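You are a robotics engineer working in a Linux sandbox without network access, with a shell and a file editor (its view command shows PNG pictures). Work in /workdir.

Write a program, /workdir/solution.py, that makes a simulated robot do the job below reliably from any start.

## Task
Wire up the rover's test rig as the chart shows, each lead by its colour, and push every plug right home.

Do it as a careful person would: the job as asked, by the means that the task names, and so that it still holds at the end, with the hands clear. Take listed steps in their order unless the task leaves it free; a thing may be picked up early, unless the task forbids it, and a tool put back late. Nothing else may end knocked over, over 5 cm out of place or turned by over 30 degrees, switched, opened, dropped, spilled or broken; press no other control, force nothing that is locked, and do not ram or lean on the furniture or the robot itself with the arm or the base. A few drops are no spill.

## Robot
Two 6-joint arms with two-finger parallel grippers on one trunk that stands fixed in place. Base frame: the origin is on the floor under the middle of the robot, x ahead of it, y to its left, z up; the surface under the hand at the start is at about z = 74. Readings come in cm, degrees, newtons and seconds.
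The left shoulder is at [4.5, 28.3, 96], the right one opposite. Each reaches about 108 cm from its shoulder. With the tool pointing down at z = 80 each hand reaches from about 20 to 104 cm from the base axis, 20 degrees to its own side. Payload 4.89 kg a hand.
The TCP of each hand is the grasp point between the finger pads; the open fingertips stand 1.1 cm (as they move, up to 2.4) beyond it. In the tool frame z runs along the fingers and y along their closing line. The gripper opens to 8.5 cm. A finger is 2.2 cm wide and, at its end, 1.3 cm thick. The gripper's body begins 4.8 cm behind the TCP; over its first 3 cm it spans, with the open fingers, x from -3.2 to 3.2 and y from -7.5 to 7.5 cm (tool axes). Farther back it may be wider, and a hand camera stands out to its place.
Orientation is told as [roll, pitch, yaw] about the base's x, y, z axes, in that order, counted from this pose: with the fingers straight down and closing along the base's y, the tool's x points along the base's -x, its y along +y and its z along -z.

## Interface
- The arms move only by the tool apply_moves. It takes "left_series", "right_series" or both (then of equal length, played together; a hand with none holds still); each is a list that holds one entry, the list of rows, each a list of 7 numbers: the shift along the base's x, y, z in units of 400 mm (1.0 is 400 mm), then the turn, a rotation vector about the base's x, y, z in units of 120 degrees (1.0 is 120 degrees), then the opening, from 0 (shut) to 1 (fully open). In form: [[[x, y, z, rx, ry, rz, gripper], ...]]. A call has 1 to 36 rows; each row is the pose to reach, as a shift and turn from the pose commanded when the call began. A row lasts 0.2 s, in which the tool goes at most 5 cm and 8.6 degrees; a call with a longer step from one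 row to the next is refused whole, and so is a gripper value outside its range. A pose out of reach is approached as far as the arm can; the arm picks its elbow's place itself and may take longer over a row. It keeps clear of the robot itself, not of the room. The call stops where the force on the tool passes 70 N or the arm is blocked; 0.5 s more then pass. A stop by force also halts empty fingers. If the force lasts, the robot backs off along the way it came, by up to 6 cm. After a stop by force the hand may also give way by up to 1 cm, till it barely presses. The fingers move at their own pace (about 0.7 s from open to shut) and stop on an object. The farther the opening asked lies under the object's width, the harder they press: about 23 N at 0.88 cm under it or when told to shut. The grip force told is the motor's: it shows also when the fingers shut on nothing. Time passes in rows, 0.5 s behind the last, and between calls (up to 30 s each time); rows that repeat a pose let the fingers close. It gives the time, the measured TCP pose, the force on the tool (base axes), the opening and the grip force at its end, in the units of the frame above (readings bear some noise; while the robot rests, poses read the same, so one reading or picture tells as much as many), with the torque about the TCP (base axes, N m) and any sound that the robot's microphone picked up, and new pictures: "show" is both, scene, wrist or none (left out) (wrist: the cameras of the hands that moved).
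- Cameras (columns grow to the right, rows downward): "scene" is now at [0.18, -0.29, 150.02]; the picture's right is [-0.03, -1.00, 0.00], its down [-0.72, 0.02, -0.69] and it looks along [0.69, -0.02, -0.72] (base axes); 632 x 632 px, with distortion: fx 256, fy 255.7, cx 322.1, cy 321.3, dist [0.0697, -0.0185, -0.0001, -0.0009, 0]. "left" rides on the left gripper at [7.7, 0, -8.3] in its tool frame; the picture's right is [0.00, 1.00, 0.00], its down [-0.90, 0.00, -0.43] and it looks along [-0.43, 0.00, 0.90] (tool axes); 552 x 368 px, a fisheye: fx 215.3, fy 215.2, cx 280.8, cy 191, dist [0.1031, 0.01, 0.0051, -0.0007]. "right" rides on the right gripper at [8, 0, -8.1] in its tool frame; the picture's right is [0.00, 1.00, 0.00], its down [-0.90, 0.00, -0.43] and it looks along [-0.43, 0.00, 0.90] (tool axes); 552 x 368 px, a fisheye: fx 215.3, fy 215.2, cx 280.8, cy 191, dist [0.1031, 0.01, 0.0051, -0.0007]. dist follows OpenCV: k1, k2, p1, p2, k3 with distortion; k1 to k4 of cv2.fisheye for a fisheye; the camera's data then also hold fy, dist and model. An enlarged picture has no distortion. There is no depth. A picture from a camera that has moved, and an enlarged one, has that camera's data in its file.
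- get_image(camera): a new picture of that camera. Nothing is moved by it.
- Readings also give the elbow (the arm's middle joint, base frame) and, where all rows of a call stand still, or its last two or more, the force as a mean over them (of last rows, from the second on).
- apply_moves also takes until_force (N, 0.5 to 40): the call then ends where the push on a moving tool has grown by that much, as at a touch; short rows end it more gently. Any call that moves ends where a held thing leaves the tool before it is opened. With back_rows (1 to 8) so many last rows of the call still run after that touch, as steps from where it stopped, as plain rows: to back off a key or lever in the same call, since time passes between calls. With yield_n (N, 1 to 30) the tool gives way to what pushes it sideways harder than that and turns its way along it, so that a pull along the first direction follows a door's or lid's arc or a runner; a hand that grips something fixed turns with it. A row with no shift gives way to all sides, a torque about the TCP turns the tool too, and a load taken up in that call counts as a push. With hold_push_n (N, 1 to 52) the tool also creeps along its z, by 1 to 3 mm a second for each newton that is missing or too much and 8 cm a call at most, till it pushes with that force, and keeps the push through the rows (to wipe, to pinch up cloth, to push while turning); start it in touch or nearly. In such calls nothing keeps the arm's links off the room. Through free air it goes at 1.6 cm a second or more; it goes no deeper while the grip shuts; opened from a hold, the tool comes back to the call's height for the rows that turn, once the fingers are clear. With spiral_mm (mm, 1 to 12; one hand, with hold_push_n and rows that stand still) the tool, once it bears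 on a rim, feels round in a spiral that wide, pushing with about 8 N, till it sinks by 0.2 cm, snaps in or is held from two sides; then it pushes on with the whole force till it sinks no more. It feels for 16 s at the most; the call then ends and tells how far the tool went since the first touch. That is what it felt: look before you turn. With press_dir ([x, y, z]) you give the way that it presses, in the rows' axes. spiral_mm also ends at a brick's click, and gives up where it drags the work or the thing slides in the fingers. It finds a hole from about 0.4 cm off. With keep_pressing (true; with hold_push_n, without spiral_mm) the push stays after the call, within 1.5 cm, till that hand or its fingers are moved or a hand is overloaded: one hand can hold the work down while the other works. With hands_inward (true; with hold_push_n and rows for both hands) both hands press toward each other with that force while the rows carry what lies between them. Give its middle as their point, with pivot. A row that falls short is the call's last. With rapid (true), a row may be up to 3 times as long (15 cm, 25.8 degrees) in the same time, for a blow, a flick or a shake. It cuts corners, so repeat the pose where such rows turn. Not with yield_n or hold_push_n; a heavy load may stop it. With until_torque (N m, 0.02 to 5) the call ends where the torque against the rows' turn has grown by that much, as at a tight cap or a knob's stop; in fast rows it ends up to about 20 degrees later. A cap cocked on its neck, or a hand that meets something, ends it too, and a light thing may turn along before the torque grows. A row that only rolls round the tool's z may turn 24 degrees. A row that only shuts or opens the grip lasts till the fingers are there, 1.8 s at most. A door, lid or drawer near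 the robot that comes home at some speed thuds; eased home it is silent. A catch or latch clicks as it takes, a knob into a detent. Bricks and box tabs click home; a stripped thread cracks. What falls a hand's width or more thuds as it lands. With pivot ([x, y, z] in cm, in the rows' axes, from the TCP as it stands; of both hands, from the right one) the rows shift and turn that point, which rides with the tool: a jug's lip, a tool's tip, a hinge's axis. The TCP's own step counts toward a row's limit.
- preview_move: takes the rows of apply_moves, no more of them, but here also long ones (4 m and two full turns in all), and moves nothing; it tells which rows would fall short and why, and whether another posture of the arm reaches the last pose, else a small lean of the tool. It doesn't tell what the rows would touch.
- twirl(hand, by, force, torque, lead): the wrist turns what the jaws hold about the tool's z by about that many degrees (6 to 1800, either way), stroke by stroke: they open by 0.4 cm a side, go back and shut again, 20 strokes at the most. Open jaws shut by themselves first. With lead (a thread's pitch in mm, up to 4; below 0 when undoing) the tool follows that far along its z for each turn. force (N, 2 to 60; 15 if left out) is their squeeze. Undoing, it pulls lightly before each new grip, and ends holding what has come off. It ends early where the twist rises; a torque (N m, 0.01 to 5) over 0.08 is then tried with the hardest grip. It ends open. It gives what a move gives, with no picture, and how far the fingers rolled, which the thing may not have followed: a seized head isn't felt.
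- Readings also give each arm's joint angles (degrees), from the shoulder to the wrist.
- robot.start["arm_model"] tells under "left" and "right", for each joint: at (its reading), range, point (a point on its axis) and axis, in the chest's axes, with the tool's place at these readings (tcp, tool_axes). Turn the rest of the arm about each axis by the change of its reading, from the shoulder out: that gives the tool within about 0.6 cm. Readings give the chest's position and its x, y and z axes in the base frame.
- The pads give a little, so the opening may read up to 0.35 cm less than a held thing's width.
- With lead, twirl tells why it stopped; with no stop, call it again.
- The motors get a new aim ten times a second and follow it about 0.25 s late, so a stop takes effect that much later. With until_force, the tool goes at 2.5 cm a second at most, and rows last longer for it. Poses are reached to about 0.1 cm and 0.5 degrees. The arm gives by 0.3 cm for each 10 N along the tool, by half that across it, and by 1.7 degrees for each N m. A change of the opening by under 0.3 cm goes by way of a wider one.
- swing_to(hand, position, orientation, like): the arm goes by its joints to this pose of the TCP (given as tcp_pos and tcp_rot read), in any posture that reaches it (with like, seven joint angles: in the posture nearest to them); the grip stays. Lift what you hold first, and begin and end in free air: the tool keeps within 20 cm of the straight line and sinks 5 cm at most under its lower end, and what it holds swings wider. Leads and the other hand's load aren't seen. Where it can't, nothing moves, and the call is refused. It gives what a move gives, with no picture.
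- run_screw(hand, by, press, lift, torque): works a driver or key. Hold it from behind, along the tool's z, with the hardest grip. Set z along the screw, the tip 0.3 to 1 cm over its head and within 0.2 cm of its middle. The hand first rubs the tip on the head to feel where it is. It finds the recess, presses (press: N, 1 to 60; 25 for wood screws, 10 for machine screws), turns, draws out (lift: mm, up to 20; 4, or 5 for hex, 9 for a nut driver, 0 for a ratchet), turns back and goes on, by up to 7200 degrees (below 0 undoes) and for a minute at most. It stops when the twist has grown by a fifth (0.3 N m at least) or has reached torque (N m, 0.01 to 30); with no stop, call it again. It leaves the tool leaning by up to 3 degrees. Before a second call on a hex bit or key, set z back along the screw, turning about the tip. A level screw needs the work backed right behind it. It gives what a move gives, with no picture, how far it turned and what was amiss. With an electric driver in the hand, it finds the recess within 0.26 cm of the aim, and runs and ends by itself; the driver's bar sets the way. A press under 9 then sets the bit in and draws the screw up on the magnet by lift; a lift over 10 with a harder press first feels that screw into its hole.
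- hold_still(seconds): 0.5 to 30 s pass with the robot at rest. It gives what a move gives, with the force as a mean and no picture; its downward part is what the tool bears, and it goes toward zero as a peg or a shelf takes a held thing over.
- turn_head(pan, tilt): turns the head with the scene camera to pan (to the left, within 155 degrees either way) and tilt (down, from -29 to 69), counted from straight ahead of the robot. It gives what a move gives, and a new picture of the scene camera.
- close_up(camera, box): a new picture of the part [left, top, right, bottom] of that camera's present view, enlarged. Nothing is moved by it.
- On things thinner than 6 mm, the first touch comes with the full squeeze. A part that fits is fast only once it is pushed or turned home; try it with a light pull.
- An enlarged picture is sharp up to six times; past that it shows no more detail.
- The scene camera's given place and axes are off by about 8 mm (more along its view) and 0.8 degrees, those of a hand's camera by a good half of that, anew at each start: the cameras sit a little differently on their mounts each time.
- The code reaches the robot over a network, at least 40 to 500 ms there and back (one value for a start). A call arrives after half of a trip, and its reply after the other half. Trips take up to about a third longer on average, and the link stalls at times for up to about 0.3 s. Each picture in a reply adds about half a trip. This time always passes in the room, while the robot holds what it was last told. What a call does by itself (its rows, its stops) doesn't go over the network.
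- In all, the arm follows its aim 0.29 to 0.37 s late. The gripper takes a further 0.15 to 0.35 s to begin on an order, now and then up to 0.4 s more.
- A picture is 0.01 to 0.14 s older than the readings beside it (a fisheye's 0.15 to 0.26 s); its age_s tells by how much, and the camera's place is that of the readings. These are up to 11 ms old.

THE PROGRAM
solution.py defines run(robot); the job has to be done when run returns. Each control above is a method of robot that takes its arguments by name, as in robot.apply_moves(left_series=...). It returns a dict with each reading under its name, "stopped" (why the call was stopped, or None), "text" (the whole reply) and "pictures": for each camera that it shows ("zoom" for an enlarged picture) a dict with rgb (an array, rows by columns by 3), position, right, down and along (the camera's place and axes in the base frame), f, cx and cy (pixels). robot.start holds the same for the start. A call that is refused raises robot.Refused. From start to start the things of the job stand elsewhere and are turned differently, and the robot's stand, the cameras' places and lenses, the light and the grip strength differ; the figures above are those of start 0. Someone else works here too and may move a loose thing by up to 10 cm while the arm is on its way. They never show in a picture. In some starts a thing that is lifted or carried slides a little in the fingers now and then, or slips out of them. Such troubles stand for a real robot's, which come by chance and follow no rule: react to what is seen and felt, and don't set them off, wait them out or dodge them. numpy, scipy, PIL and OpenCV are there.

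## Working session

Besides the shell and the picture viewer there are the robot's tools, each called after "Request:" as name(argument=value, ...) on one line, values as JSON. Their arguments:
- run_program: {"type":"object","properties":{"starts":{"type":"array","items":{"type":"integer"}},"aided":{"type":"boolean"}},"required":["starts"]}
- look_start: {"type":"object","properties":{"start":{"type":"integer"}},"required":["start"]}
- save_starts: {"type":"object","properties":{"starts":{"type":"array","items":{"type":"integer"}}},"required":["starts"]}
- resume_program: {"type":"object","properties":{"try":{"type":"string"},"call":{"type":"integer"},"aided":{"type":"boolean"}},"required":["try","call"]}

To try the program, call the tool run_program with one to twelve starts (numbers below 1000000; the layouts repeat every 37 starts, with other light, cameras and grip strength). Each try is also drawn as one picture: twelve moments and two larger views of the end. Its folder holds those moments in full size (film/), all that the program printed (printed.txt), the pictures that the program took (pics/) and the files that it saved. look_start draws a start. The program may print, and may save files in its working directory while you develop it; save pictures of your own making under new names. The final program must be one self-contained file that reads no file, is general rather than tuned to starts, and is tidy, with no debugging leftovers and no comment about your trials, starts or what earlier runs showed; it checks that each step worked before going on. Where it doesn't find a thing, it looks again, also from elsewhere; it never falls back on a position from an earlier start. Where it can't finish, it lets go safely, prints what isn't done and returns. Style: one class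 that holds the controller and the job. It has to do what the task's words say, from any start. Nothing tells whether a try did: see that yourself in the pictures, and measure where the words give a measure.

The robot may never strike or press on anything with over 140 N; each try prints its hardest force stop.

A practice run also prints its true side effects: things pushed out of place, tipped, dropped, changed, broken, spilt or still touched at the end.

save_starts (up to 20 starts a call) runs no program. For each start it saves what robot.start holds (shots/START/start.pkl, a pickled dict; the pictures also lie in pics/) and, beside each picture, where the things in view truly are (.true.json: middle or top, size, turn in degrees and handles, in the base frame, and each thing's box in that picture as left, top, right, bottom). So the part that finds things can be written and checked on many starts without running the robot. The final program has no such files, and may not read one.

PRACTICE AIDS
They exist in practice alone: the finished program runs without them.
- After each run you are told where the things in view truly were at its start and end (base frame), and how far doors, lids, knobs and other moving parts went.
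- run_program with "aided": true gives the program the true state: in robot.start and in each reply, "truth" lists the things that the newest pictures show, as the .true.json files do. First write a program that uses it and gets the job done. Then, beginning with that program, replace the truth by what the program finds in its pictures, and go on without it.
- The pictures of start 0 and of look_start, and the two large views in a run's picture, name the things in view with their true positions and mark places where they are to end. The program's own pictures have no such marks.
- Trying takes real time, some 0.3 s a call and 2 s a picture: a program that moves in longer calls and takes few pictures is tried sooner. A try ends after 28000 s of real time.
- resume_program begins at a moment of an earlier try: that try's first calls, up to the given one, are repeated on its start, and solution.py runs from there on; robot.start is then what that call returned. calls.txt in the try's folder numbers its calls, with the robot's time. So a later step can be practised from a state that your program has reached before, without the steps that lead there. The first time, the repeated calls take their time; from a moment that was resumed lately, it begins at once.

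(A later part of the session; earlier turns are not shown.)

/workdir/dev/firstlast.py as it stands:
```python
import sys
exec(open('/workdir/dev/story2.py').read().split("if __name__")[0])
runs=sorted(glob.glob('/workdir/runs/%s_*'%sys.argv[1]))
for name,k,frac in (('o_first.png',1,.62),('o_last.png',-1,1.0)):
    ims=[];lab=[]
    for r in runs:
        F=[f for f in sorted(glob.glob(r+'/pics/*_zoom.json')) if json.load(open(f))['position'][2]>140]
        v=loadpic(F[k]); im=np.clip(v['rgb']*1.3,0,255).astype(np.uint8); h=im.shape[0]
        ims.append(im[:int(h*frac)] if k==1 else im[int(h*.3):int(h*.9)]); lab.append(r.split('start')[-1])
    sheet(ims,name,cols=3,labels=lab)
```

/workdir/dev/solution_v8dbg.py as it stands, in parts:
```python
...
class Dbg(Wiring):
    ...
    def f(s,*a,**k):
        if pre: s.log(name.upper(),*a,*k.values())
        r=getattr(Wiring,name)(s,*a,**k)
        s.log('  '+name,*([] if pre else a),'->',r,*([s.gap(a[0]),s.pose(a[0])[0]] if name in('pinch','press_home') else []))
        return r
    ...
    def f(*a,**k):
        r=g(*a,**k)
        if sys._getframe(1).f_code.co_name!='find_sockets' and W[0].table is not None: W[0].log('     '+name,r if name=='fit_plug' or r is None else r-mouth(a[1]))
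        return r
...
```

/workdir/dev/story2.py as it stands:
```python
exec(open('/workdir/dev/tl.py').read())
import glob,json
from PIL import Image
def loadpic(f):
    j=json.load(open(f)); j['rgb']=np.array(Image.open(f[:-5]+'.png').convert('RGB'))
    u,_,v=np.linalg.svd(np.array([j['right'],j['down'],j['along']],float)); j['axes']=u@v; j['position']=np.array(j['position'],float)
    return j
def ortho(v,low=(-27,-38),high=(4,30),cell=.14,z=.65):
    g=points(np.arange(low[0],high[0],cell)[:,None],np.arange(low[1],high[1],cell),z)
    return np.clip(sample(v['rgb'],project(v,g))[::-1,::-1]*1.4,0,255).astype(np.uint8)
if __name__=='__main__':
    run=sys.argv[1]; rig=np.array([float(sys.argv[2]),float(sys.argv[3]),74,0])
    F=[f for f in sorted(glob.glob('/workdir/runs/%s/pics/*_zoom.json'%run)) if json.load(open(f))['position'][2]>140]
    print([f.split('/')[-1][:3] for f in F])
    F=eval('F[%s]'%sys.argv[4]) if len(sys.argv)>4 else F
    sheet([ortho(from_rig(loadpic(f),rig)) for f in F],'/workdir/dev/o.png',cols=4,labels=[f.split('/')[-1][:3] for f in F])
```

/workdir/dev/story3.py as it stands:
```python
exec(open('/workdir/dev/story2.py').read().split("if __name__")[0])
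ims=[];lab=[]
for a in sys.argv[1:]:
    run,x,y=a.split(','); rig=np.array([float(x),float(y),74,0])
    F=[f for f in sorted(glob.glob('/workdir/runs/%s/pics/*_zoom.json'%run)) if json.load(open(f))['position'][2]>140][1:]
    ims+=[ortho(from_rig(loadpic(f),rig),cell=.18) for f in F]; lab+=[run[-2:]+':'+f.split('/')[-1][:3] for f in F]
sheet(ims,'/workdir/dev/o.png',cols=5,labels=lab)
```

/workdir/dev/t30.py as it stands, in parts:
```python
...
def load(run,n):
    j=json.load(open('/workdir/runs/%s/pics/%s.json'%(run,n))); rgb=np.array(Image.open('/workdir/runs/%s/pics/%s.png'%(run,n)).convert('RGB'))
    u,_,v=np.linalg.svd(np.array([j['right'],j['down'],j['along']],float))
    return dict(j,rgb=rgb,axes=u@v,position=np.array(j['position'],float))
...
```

View /workdir/dev/o_a.png

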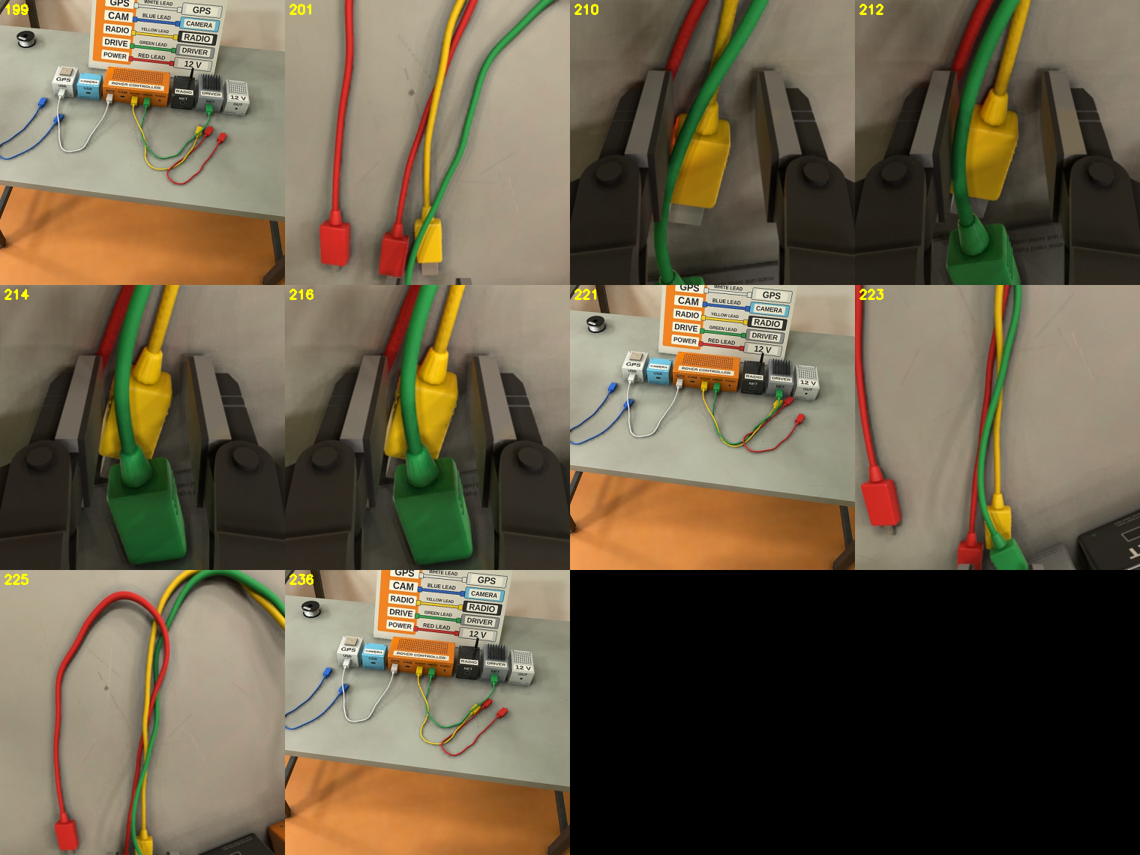

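View /workdir/dev/o_b.png

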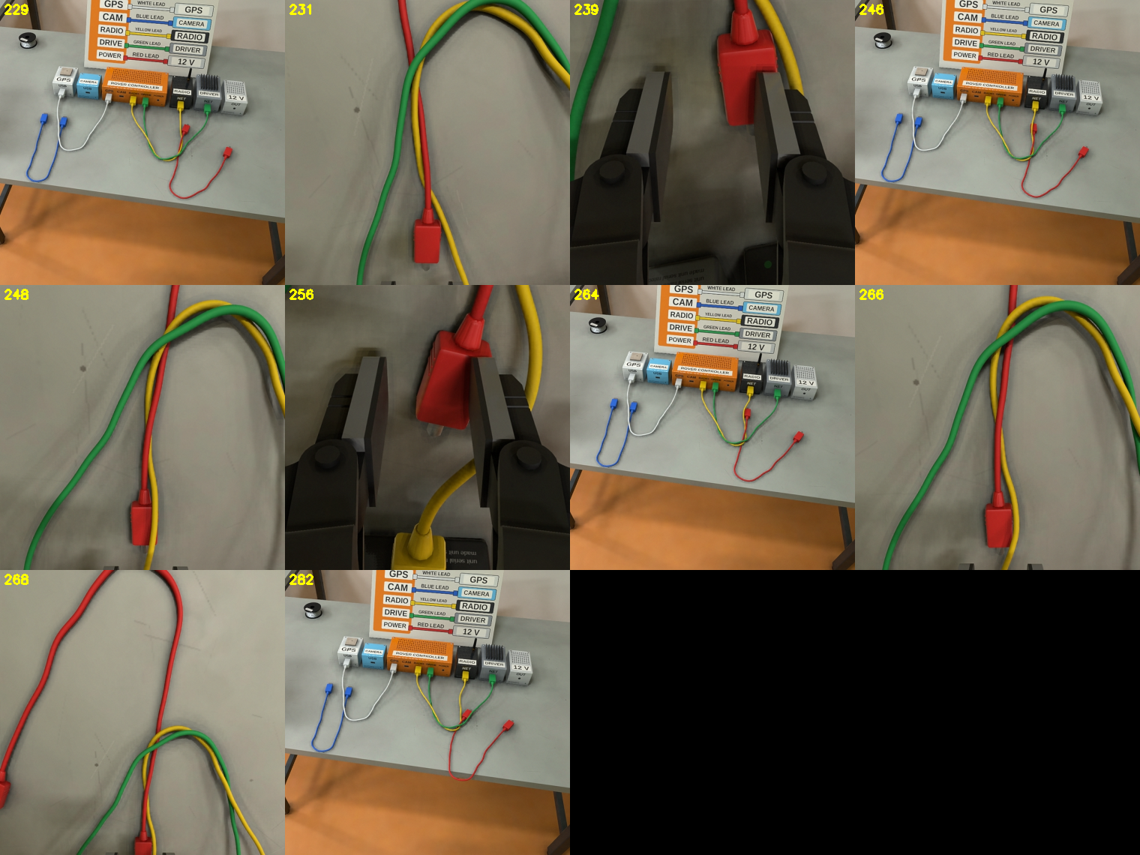

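View /workdir/dev/o_c.png

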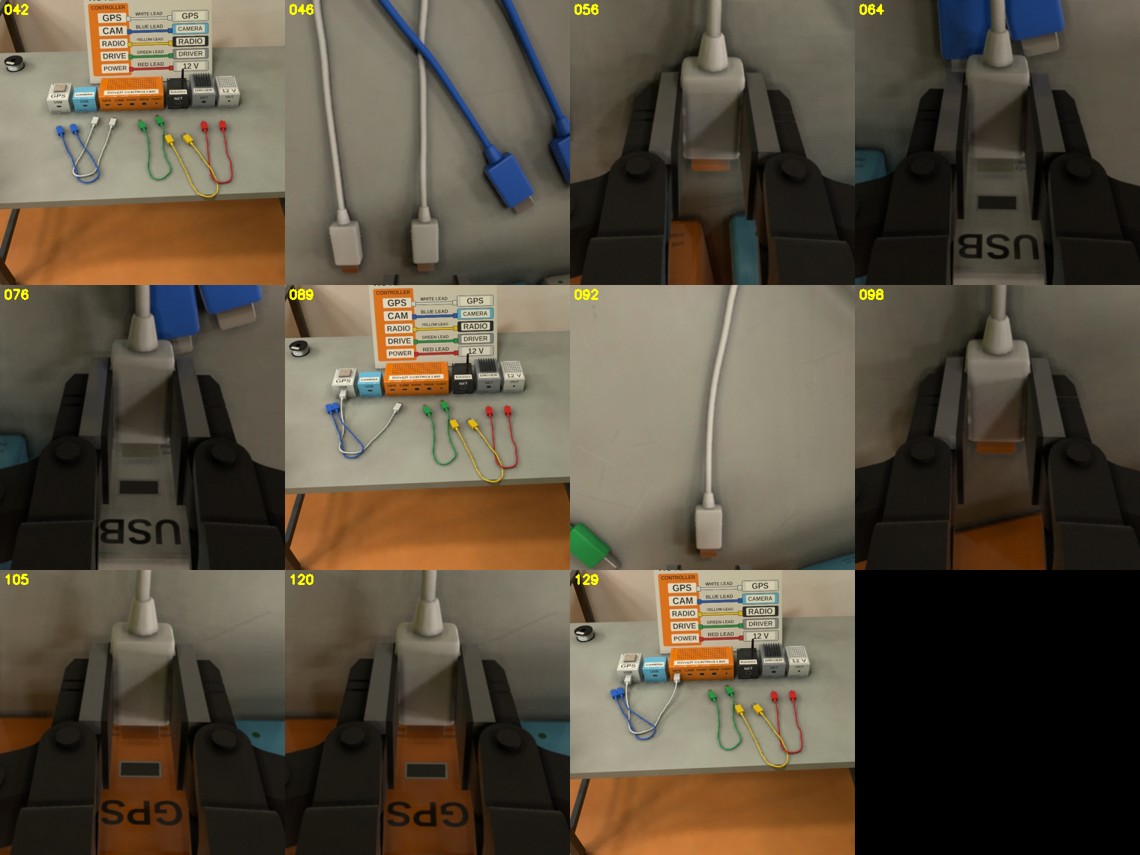

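Request:
run_program(starts=[370031,370009,370036,370034,370001,370005,370012,370014,370019,370022,370024,370029], aided=false)

```text
start 370031: the program ran to its end; ended at 1126 s after 495 calls; force stops 0; side effects: none; picture: runs/043_start370031/film.png
truly, at the start (base frame, cm): white lead middle [66.7, 8.2, 74.4]; white plug middle [79.3, 10.0, 74.6], turned -92.0 degrees; white plug middle [78.8, 5.1, 74.6], turned -94.0 degrees; blue lead middle [70.1, 23.0, 74.3]; blue plug middle [82.7, 25.0, 74.6], turned -93.0 degrees; blue plug middle [82.3, 19.5, 74.6], turned -93.0 degrees; yellow lead middle [65.1, -10.6, 74.3]; yellow plug middle [77.8, -12.9, 74.6], turned -113.0 degrees; yellow plug middle [75.6, -18.1, 74.6], turned -113.0 degrees; green lead middle [67.2, 1.2, 74.4]; green plug middle [80.0, -0.4, 74.6], turned -109.0 degrees; green plug middle [78.1, -5.7, 74.6], turned -111.0 degrees; red lead middle [70.8, -34.4, 74.3]; red plug middle [81.5, -27.4, 74.6], turned -70.0 degrees; red plug middle [83.5, -32.7, 74.6], turned -70.0 degrees
truly, at the end (base frame, cm): white lead middle [84.2, 8.8, 76.4]; white plug middle [87.9, 24.0, 76.8], turned -90.0 degrees; white plug middle [87.9, 9.1, 76.8], turned -89.0 degrees; blue lead middle [75.7, 10.3, 75.5]; blue plug middle [87.9, 16.0, 76.8], turned -90.0 degrees; blue plug middle [87.9, 5.3, 76.8], turned -90.0 degrees; yellow lead middle [76.1, -6.4, 75.3]; yellow plug middle [88.1, 1.5, 76.8], turned -90.0 degrees; yellow plug middle [88.1, -12.9, 76.8], turned -90.0 degrees; green lead middle [76.8, -9.6, 75.3]; green plug middle [88.1, -2.2, 76.8], turned -92.0 degrees; green plug middle [88.2, -20.9, 76.8], turned -90.0 degrees; red lead middle [76.9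, -17.4, 75.5]; red plug middle [88.0, -6.1, 76.8], turned -90.0 degrees; red plug middle [88.0, -29.0, 76.8], turned -90.0 degrees
All ten plugs are home.

start 370009: the program ran to its end; ended at 979 s after 487 calls; force stops 0; side effects: none; picture: runs/043_start370009/film.png
truly, at the start (base frame, cm): white lead middle [61.3, 18.9, 74.4]; white plug middle [73.9, 15.0, 74.6], turned -118.0 degrees; white plug middle [70.4, 10.5, 74.6], turned -117.0 degrees; blue lead middle [57.4, 23.4, 74.3]; blue plug middle [69.8, 26.8, 74.6], turned -87.0 degrees; blue plug middle [69.9, 21.9, 74.7], turned -85.0 degrees; yellow lead middle [66.7, -8.2, 74.3]; yellow plug middle [79.0, -4.3, 74.6], turned -85.0 degrees; yellow plug middle [79.5, -9.9, 74.6], turned -85.0 degrees; green lead middle [66.0, 4.2, 74.3]; green plug middle [78.2, 9.6, 74.6], turned -89.0 degrees; green plug middle [78.3, 4.0, 74.6], turned -89.0 degrees; red lead middle [57.2, -24.8, 74.3]; red plug middle [69.0, -19.8, 74.6], turned -80.0 degrees; red plug middle [70.0, -25.3, 74.6], turned -80.0 degrees
truly, at the end (base frame, cm): white lead middle [71.3, 19.7, 75.3]; white plug middle [82.9, 29.0, 76.8], turned -90.0 degrees; white plug middle [82.9, 14.1, 76.8], turned -90.0 degrees; blue lead middle [70.8, 16.7, 75.4]; blue plug middle [82.9, 21.0, 76.8], turned -90.0 degrees; blue plug middle [82.9, 10.4, 76.8], turned -90.0 degrees; yellow lead middle [71.3, -2.2, 75.3]; yellow plug middle [83.1, 6.5, 76.8], turned -90.0 degrees; yellow plug middle [83.1, -8.0, 76.7], turned -90.0 degrees; green lead middle [71.4, -6.1, 75.3]; green plug middle [83.1, 2.7, 76.8], turned -90.0 degrees; green plug middle [83.2, -15.9, 76.8], turned -90.0 degrees; red lead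 middle [71.9, -12.4, 75.4]; red plug middle [83.0, -1.1, 76.8], turned -90.0 degrees; red plug middle [83.0, -24.0, 76.8], turned -90.0 degrees
All ten plugs are home.

start 370036: the program ran to its end; ended at 932 s after 389 calls; force stops 0; side effects: none; picture: runs/043_start370036/film.png
truly, at the start (base frame, cm): white lead middle [71.7, 17.5, 74.4]; white plug middle [84.4, 17.7, 74.6], turned -100.0 degrees; white plug middle [83.4, 12.3, 74.6], turned -101.0 degrees; blue lead middle [69.7, 20.4, 74.5]; blue plug middle [80.7, 27.7, 74.6], turned -68.0 degrees; blue plug middle [81.3, 23.7, 74.6], turned -65.0 degrees; yellow lead middle [63.7, -11.3, 74.3]; yellow plug middle [75.6, -4.4, 74.6], turned -71.0 degrees; yellow plug middle [75.4, -9.8, 74.6], turned -63.0 degrees; green lead middle [70.4, -0.9, 74.3]; green plug middle [81.9, 3.5, 74.6], turned -70.0 degrees; green plug middle [83.7, -1.8, 74.6], turned -70.0 degrees; red lead middle [68.1, -17.8, 74.4]; red plug middle [80.6, -15.2, 74.6], turned -88.0 degrees; red plug middle [80.6, -20.8, 74.6], turned -92.0 degrees
truly, at the end (base frame, cm): white lead middle [75.9, 21.6, 75.3]; white plug middle [87.9, 29.0, 76.8], turned -90.0 degrees; white plug middle [87.9, 14.1, 76.8], turned -90.0 degrees; blue lead middle [76.1, 16.9, 75.5]; blue plug middle [87.9, 21.0, 76.8], turned -90.0 degrees; blue plug middle [87.9, 10.3, 76.8], turned -90.0 degrees; yellow lead middle [77.0, -2.1, 75.2]; yellow plug middle [88.1, 6.5, 76.8], turned -90.0 degrees; yellow plug middle [88.1, -8.0, 76.8], turned -90.0 degrees; green lead middle [78.0, -3.8, 75.1]; green plug middle [88.1, 2.7, 76.8], turned -89.0 degrees; green plug middle [88.1, -16.0, 76.8], turned -90.0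 degrees; red lead middle [77.0, -11.6, 75.6]; red plug middle [88.0, -1.1, 76.8], turned -90.0 degrees; red plug middle [88.0, -24.0, 76.8], turned -90.0 degrees
All ten plugs are home.

start 370034: the program ran to its end; ended at 1065 s after 411 calls; force stops 0; side effects: none; picture: runs/043_start370034/film.png
truly, at the start (base frame, cm): white lead middle [51.5, 7.9, 74.3]; white plug middle [64.2, 7.6, 74.6], turned -104.0 degrees; white plug middle [62.8, 2.2, 74.6], turned -104.0 degrees; blue lead middle [56.3, 21.4, 74.3]; blue plug middle [68.9, 23.4, 74.6], turned -94.0 degrees; blue plug middle [68.6, 17.8, 74.6], turned -94.0 degrees; yellow lead middle [45.4, -9.1, 74.2]; yellow plug middle [58.2, -7.5, 74.6], turned -95.0 degrees; yellow plug middle [57.7, -13.1, 74.6], turned -95.0 degrees; green lead middle [54.9, -10.0, 74.7]; green plug middle [67.1, -6.2, 74.6], turned -86.0 degrees; green plug middle [67.5, -11.8, 74.6], turned -86.0 degrees; red lead middle [51.3, -31.6, 74.3]; red plug middle [64.0, -31.2, 74.6], turned -101.0 degrees; red plug middle [63.0, -36.7, 74.6], turned -101.0 degrees
truly, at the end (base frame, cm): white lead middle [61.0, 11.3, 75.3]; white plug middle [72.9, 19.0, 76.8], turned -90.0 degrees; white plug middle [72.9, 4.1, 76.8], turned -90.0 degrees; blue lead middle [60.7, 5.3, 75.4]; blue plug middle [72.9, 11.0, 76.8], turned -90.0 degrees; blue plug middle [73.0, 0.3, 76.8], turned -90.0 degrees; yellow lead middle [61.0, -10.4, 75.2]; yellow plug middle [73.1, -3.5, 76.8], turned -90.0 degrees; yellow plug middle [73.1, -18.0, 76.8], turned -90.0 degrees; green lead middle [61.3, -17.0, 75.6]; green plug middle [73.1, -7.3, 76.8], turned -90.0 degrees; green plug middle [73.1, -26.0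, 76.8], turned -90.0 degrees; red lead middle [61.9, -22.5, 75.5]; red plug middle [73.0, -11.1, 76.8], turned -90.0 degrees; red plug middle [73.0, -34.0, 76.8], turned -90.0 degrees
All ten plugs are home.

start 370001: the program ran to its end; ended at 894 s after 428 calls; force stops 0; side effects: none; picture: runs/043_start370001/film.png
truly, at the start (base frame, cm): white lead middle [61.3, 9.3, 74.3]; white plug middle [73.9, 11.4, 74.6], turned -93.0 degrees; white plug middle [73.6, 5.8, 74.6], turned -93.0 degrees; blue lead middle [57.8, 27.4, 74.3]; blue plug middle [70.5, 28.7, 74.6], turned -97.0 degrees; blue plug middle [69.9, 23.2, 74.6], turned -97.0 degrees; yellow lead middle [55.4, -13.8, 74.3]; yellow plug middle [68.2, -12.5, 74.6], turned -97.0 degrees; yellow plug middle [67.5, -18.1, 74.6], turned -97.0 degrees; green lead middle [58.6, -1.9, 74.3]; green plug middle [71.5, -1.2, 74.6], turned -100.0 degrees; green plug middle [70.6, -6.7, 74.6], turned -100.0 degrees; red lead middle [54.7, -22.2, 74.3]; red plug middle [67.5, -22.4, 74.6], turned -104.0 degrees; red plug middle [66.1, -27.9, 74.6], turned -104.0 degrees
truly, at the end (base frame, cm): white lead middle [66.1, 15.1, 75.3]; white plug middle [77.9, 24.0, 76.8], turned -90.0 degrees; white plug middle [77.9, 9.1, 76.8], turned -90.0 degrees; blue lead middle [65.9, 12.1, 75.5]; blue plug middle [77.9, 16.1, 76.8], turned -90.0 degrees; blue plug middle [77.9, 5.3, 76.8], turned -90.0 degrees; yellow lead middle [66.1, -6.6, 75.4]; yellow plug middle [78.1, 1.5, 76.8], turned -90.0 degrees; yellow plug middle [78.2, -12.9, 76.8], turned -90.0 degrees; green lead middle [66.6, -9.8, 75.3]; green plug middle [78.1, -2.3, 76.8], turned -90.0 degrees; green plug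 middle [78.1, -20.9, 76.8], turned -90.0 degrees; red lead middle [66.8, -17.4, 75.4]; red plug middle [78.0, -6.1, 76.8], turned -90.0 degrees; red plug middle [78.0, -29.0, 76.8], turned -90.0 degrees
All ten plugs are home.

start 370005: the program ran to its end; ended at 909 s after 421 calls; force stops 0; side effects: none; picture: runs/043_start370005/film.png
truly, at the start (base frame, cm): white lead middle [58.2, 18.3, 74.4]; white plug middle [70.6, 21.3, 74.6], turned -86.0 degrees; white plug middle [70.6, 15.8, 74.7], turned -90.0 degrees; blue lead middle [58.6, 30.9, 74.3]; blue plug middle [71.4, 31.3, 74.6], turned -101.0 degrees; blue plug middle [70.3, 25.8, 74.6], turned -101.0 degrees; yellow lead middle [63.8, -7.7, 74.3]; yellow plug middle [73.9, 0.2, 74.6], turned -65.0 degrees; yellow plug middle [76.3, -4.8, 74.6], turned -65.0 degrees; green lead middle [60.8, 13.9, 74.3]; green plug middle [73.8, 11.0, 74.6], turned -117.0 degrees; green plug middle [70.5, 6.1, 74.6], turned -107.0 degrees; red lead middle [60.5, -19.9, 74.3]; red plug middle [72.7, -16.3, 74.6], turned -86.0 degrees; red plug middle [73.1, -21.8, 74.6], turned -86.0 degrees
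truly, at the end (base frame, cm): white lead middle [66.4, 24.3, 75.2]; white plug middle [77.9, 34.0, 76.8], turned -90.0 degrees; white plug middle [77.9, 19.1, 76.8], turned -90.0 degrees; blue lead middle [65.8, 21.5, 75.4]; blue plug middle [77.9, 26.0, 76.8], turned -90.0 degrees; blue plug middle [78.0, 15.3, 76.8], turned -90.0 degrees; yellow lead middle [66.2, 3.1, 75.3]; yellow plug middle [78.1, 11.5, 76.8], turned -90.0 degrees; yellow plug middle [78.1, -3.0, 76.8], turned -90.0 degrees; green lead middle [66.4, -0.7, 75.4]; green plug middle [78.1, 7.7, 76.8], turned -90.0 degrees; green plug middle [78.1, -11.0, 76.8], turned -90.0 degrees; red lead middle [66.9, -7.5, 75.4]; red plug middle [78.0, 3.9, 76.8], turned -90.0 degrees; red plug middle [78.0, -19.0, 76.8], turned -90.0 degrees
All ten plugs are home.

start 370012: the program ran to its end; ended at 865 s after 351 calls; force stops 0; side effects: none; picture: runs/043_start370012/film.png
truly, at the start (base frame, cm): white lead middle [57.0, -2.4, 74.3]; white plug middle [66.4, 6.5, 74.6], turned -59.0 degrees; white plug middle [68.8, 1.4, 74.6], turned -61.0 degrees; blue lead middle [54.5, 19.6, 74.3]; blue plug middle [67.2, 20.1, 74.6], turned -100.0 degrees; blue plug middle [66.2, 14.6, 74.6], turned -100.0 degrees; yellow lead middle [56.8, -23.6, 74.4]; yellow plug middle [67.1, -15.8, 74.6], turned -68.0 degrees; yellow plug middle [69.3, -20.8, 74.6], turned -70.0 degrees; green lead middle [60.1, -9.5, 74.4]; green plug middle [72.0, -4.0, 74.6], turned -73.0 degrees; green plug middle [72.8, -9.5, 74.6], turned -80.0 degrees; red lead middle [56.3, -27.5, 74.5]; red plug middle [69.1, -28.4, 74.6], turned -106.0 degrees; red plug middle [67.3, -33.8, 74.6], turned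 -102.0 degrees
truly, at the end (base frame, cm): white lead middle [66.3, 9.7, 75.3]; white plug middle [77.9, 19.0, 76.8], turned -90.0 degrees; white plug middle [78.0, 4.1, 76.8], turned -90.0 degrees; blue lead middle [65.8, 6.6, 75.4]; blue plug middle [77.9, 11.0, 76.8], turned -90.0 degrees; blue plug middle [77.9, 0.3, 76.8], turned -90.0 degrees; yellow lead middle [67.8, -15.3, 75.4]; yellow plug middle [78.1, -3.5, 76.8], turned -90.0 degrees; yellow plug middle [78.1, -18.0, 76.8], turned -90.0 degrees; green lead middle [66.4, -15.7, 75.4]; green plug middle [78.1, -7.3, 76.8], turned -90.0 degrees; green plug middle [78.2, -26.0, 76.8], turned -90.0 degrees; red lead middle [67.3, -20.8, 75.7]; red plug middle [78.0, -11.1, 76.8], turned -90.0 degrees; red plug middle [78.0, -34.0, 76.8], turned -90.0 degrees
All ten plugs are home.

start 370014: the program ran to its end; ended at 844 s after 421 calls; force stops 0; side effects: none; picture: runs/043_start370014/film.png
truly, at the start (base frame, cm): white lead middle [64.7, 19.7, 74.3]; white plug middle [77.3, 21.7, 74.6], turned -94.0 degrees; white plug middle [76.9, 16.1, 74.6], turned -94.0 degrees; blue lead middle [66.5, 36.8, 74.3]; blue plug middle [78.6, 32.8, 74.6], turned -121.0 degrees; blue plug middle [75.7, 28.0, 74.6], turned -121.0 degrees; yellow lead middle [63.0, -7.1, 74.3]; yellow plug middle [74.2, -0.7, 74.6], turned -73.0 degrees; yellow plug middle [75.9, -6.0, 74.6], turned -73.0 degrees; green lead middle [68.4, 4.7, 74.3]; green plug middle [80.4, 9.5, 74.6], turned -81.0 degrees; green plug middle [81.3, 4.0, 74.6], turned -81.0 degrees; red lead middle [70.6, -23.6, 74.3]; red plug middle [81.8, -17.5, 74.6], turned -74.0 degrees; red plug middle [83.4, -22.8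, 74.6], turned -74.0 degrees
truly, at the end (base frame, cm): white lead middle [76.6, 23.9, 75.2]; white plug middle [87.9, 34.0, 76.7], turned -90.0 degrees; white plug middle [88.0, 19.1, 76.8], turned -90.0 degrees; blue lead middle [75.8, 21.5, 75.4]; blue plug middle [87.9, 26.0, 76.8], turned -90.0 degrees; blue plug middle [87.9, 15.3, 76.8], turned -90.0 degrees; yellow lead middle [76.1, 3.3, 75.3]; yellow plug middle [88.1, 11.5, 76.8], turned -90.0 degrees; yellow plug middle [88.1, -3.0, 76.8], turned -90.0 degrees; green lead middle [76.6, 0.1, 75.2]; green plug middle [88.1, 7.7, 76.8], turned -90.0 degrees; green plug middle [88.1, -11.0, 76.7], turned -90.0 degrees; red lead middle [76.8, -7.5, 75.4]; red plug middle [88.0, 3.9, 76.8], turned -90.0 degrees; red plug middle [88.0, -19.0, 76.8], turned -90.0 degrees
All ten plugs are home.

start 370019: the program ran to its end; ended at 1051 s after 452 calls; force stops 0; side effects: none; picture: runs/043_start370019/film.png
truly, at the start (base frame, cm): white lead middle [61.6, 7.8, 74.3]; white plug middle [74.1, 7.9, 74.6], turned -95.0 degrees; white plug middle [73.3, 2.4, 74.6], turned -107.0 degrees; blue lead middle [61.6, 18.1, 74.3]; blue plug middle [73.4, 23.3, 74.6], turned -76.0 degrees; blue plug middle [74.3, 17.7, 74.6], turned -79.0 degrees; yellow lead middle [54.7, -17.0, 74.3]; yellow plug middle [67.6, -17.0, 74.6], turned -103.0 degrees; yellow plug middle [66.3, -22.5, 74.6], turned -103.0 degrees; green lead middle [62.7, -13.2, 74.3]; green plug middle [72.6, -11.3, 74.6], turned -58.0 degrees; green plug middle [75.6, -16.0, 74.6], turned -58.0 degrees; red lead middle [50.8, -35.1, 74.3]; red plug middle [61.2, -27.6, 74.6], turned -67.0 degrees; red plug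 middle [63.4, -32.7, 74.6], turned -67.0 degrees
truly, at the end (base frame, cm): white lead middle [66.2, 9.8, 75.3]; white plug middle [77.9, 19.0, 76.8], turned -90.0 degrees; white plug middle [77.9, 4.1, 76.8], turned -90.0 degrees; blue lead middle [65.8, 6.7, 75.3]; blue plug middle [77.9, 11.0, 76.8], turned -90.0 degrees; blue plug middle [77.9, 0.3, 76.7], turned -90.0 degrees; yellow lead middle [66.0, -11.0, 75.3]; yellow plug middle [78.1, -3.5, 76.8], turned -90.0 degrees; yellow plug middle [78.1, -18.0, 76.8], turned -90.0 degrees; green lead middle [67.6, -13.4, 75.3]; green plug middle [78.1, -7.3, 76.8], turned -90.0 degrees; green plug middle [78.1, -26.0, 76.8], turned -90.0 degrees; red lead middle [66.8, -22.6, 75.3]; red plug middle [78.0, -11.1, 76.8], turned -90.0 degrees; red plug middle [78.0, -34.0, 76.7], turned -90.0 degrees
All ten plugs are home.

start 370022: the program ran to its end; ended at 875 s after 428 calls; force stops 0; side effects: none; picture: runs/043_start370022/film.png
truly, at the start (base frame, cm): white lead middle [60.4, 20.6, 75.9]; white plug middle [72.5, 20.5, 74.9], turned -148.0 degrees; white plug middle [72.3, 16.4, 74.9], turned -7.0 degrees; blue lead middle [57.2, 30.3, 74.3]; blue plug middle [69.7, 32.8, 74.6], turned -91.0 degrees; blue plug middle [69.6, 27.2, 74.6], turned -91.0 degrees; yellow lead middle [62.0, -1.4, 74.3]; yellow plug middle [73.8, -6.7, 74.6], turned -127.0 degrees; yellow plug middle [70.5, -11.2, 74.6], turned -127.0 degrees; green lead middle [61.5, 12.4, 74.3]; green plug middle [74.1, 8.8, 74.6], turned -114.0 degrees; green plug middle [71.1, 4.1, 74.6], turned -118.0 degrees; red lead middle [62.8, -29.5, 74.3]; red plug middle [74.0, -23.5, 74.6], turned -75.0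 degrees; red plug middle [75.5, -28.9, 74.6], turned -75.0 degrees
truly, at the end (base frame, cm): white lead middle [66.0, 21.0, 75.3]; white plug middle [77.9, 29.0, 76.8], turned -90.0 degrees; white plug middle [77.9, 14.1, 76.8], turned -90.0 degrees; blue lead middle [65.7, 15.9, 75.4]; blue plug middle [77.9, 21.0, 76.8], turned -90.0 degrees; blue plug middle [77.9, 10.3, 76.8], turned -90.0 degrees; yellow lead middle [66.1, -1.7, 75.3]; yellow plug middle [78.1, 6.5, 76.8], turned -90.0 degrees; yellow plug middle [78.1, -8.0, 76.8], turned -90.0 degrees; green lead middle [66.5, -5.2, 75.4]; green plug middle [78.1, 2.7, 76.8], turned -90.0 degrees; green plug middle [78.1, -16.0, 76.8], turned -90.0 degrees; red lead middle [66.8, -12.5, 75.5]; red plug middle [78.0, -1.1, 76.8], turned -90.0 degrees; red plug middle [77.9, -24.0, 76.9], turned -90.0 degrees
All ten plugs are home.

start 370024: the program ran to its end; ended at 874 s after 422 calls; force stops 0; side effects: none; picture: runs/043_start370024/film.png
truly, at the start (base frame, cm): white lead middle [48.9, 10.1, 74.3]; white plug middle [61.2, 9.5, 74.6], turned -102.0 degrees; white plug middle [60.7, 4.6, 74.6], turned -105.0 degrees; blue lead middle [46.2, 14.4, 74.4]; blue plug middle [56.7, 21.9, 74.6], turned -67.0 degrees; blue plug middle [58.7, 16.7, 74.6], turned -66.0 degrees; yellow lead middle [55.0, -14.6, 74.3]; yellow plug middle [67.6, -12.1, 74.6], turned -92.0 degrees; yellow plug middle [67.5, -17.7, 74.6], turned -92.0 degrees; green lead middle [55.4, -6.0, 74.3]; green plug middle [67.5, -1.7, 74.6], turned -83.0 degrees; green plug middle [68.2, -7.2, 74.6], turned -83.0 degrees; red lead middle [47.5, -29.5, 74.3]; red plug middle [57.7, -21.8,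 74.6], turned -66.0 degrees; red plug middle [60.0, -26.9, 74.6], turned -66.0 degrees
truly, at the end (base frame, cm): white lead middle [61.0, 16.5, 75.2]; white plug middle [72.9, 24.0, 76.8], turned -90.0 degrees; white plug middle [72.9, 9.1, 76.8], turned -90.0 degrees; blue lead middle [60.7, 10.3, 75.3]; blue plug middle [72.9, 16.0, 76.8], turned -90.0 degrees; blue plug middle [72.9, 5.3, 76.8], turned -90.0 degrees; yellow lead middle [61.2, -6.9, 75.3]; yellow plug middle [73.1, 1.5, 76.8], turned -90.0 degrees; yellow plug middle [73.1, -13.0, 76.8], turned -90.0 degrees; green lead middle [61.5, -10.5, 75.3]; green plug middle [73.2, -2.3, 76.8], turned -90.0 degrees; green plug middle [73.1, -21.0, 76.8], turned -90.0 degrees; red lead middle [61.9, -17.6, 75.4]; red plug middle [73.0, -6.1, 76.8], turned -90.0 degrees; red plug middle [73.0, -29.0, 76.8], turned -90.0 degrees
All ten plugs are home.

start 370029: the program ran to its end; ended at 1342 s after 552 calls; force stops 0; side effects: none; picture: runs/043_start370029/film.png
truly, at the start (base frame, cm): white lead middle [64.6, -1.8, 74.4]; white plug middle [76.6, 2.6, 74.6], turned -82.0 degrees; white plug middle [77.3, -2.9, 74.7], turned -82.0 degrees; blue lead middle [64.2, 10.5, 74.3]; blue plug middle [76.2, 14.8, 74.6], turned -83.0 degrees; blue plug middle [76.9, 9.2, 74.6], turned -83.0 degrees; yellow lead middle [67.8, -23.0, 74.3]; yellow plug middle [80.3, -19.7, 74.6], turned -88.0 degrees; yellow plug middle [80.5, -25.3, 74.6], turned -88.0 degrees; green lead middle [72.6, -6.5, 74.3]; green plug middle [85.3, -8.8, 74.6], turned -113.0 degrees; green plug middle [83.1, -14.0, 74.6], turned -113.0 degrees; red lead middle [66.5, -32.5, 74.3]; red plug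 middle [79.1, -34.9, 74.6], turned -113.0 degrees; red plug middle [76.8, -40.1, 74.6], turned -113.0 degrees
truly, at the end (base frame, cm): white lead middle [76.1, 5.1, 75.4]; white plug middle [87.9, 14.0, 76.8], turned -90.0 degrees; white plug middle [88.0, -0.8, 76.8], turned -90.0 degrees; blue lead middle [75.9, 2.0, 75.6]; blue plug middle [87.9, 6.0, 76.8], turned -90.0 degrees; blue plug middle [87.9, -4.7, 76.8], turned -90.0 degrees; yellow lead middle [76.1, -16.7, 75.3]; yellow plug middle [88.2, -8.5, 76.8], turned -90.0 degrees; yellow plug middle [88.1, -22.9, 76.8], turned -90.0 degrees; green lead middle [76.5, -20.2, 75.4]; green plug middle [88.2, -12.2, 76.8], turned -90.0 degrees; green plug middle [88.2, -30.9, 76.8], turned -90.0 degrees; red lead middle [76.9, -27.5, 75.4]; red plug middle [88.0, -16.1, 76.8], turned -90.0 degrees; red plug middle [88.0, -39.0, 76.8], turned -90.0 degrees
All ten plugs are home.
```

```bash
cd /workdir/dev; python3 - <<'EOF'
import glob,json
for r in sorted(glob.glob('/workdir/runs/043_*')):
    Z=sorted(glob.glob(r+'/pics/*_zoom.json'))
    F=[f for f in Z if json.load(open(f))['position'][2]>140]
    last=int(F[-1].split('/')[-1][:3])
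    after=[f for f in Z if int(f.split('/')[-1][:3])>last]
    print(r.split('/')[-1],'surveys',len(F)-1,'looks after last survey',len(after),[int(f.split('/')[-1][:3]) for f in F[1:]])
EOF
python3 firstlast.py 043; python3 story3.py 043_start370031,89.4,1.5 043_start370029,89.4,-8.5 043_start370009,84.4,6.5; python3 -c "
from PIL import Image
for n in ('o_first','o_last'):
    i=Image.open(n+'.png'); i.resize((i.width*2//3,i.height*2//3),Image.LANCZOS).save(n+'.png')"
```

```text
043_start370001 surveys 11 looks after last survey 20 [40, 74, 96, 132, 156, 185, 217, 244, 265, 302, 330]
043_start370005 surveys 13 looks after last survey 20 [41, 74, 95, 112, 142, 165, 189, 216, 233, 257, 285, 311, 328]
043_start370009 surveys 15 looks after last survey 20 [40, 66, 94, 123, 150, 170, 193, 234, 260, 287, 304, 323, 338, 374, 394]
043_start370012 surveys 11 looks after last survey 20 [41, 65, 89, 113, 134, 154, 173, 203, 221, 246, 268]
043_start370014 surveys 11 looks after last survey 20 [40, 66, 96, 130, 152, 178, 212, 238, 274, 299, 322]
043_start370019 surveys 13 looks after last survey 20 [41, 63, 81, 117, 144, 169, 197, 235, 257, 277, 301, 337, 360]
043_start370022 surveys 13 looks after last survey 20 [40, 77, 100, 120, 150, 177, 199, 224, 247, 277, 292, 319, 344]
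043_start370024 surveys 12 looks after last survey 20 [40, 69, 97, 118, 151, 176, 205, 232, 257, 281, 308, 335]
043_start370029 surveys 16 looks after last survey 20 [41, 61, 90, 110, 134, 158, 179, 205, 230, 252, 278, 347, 374, 426, 451, 475]
043_start370031 surveys 17 looks after last survey 20 [41, 62, 79, 106, 130, 158, 175, 195, 213, 230, 261, 282, 321, 350, 371, 395, 414]
043_start370034 surveys 14 looks after last survey 20 [41, 67, 99, 116, 132, 152, 172, 202, 219, 247, 271, 288, 316, 337]
043_start370036 surveys 13 looks after last survey 20 [41, 70, 95, 122, 146, 167, 195, 211, 240, 260, 276, 295, 315]
```

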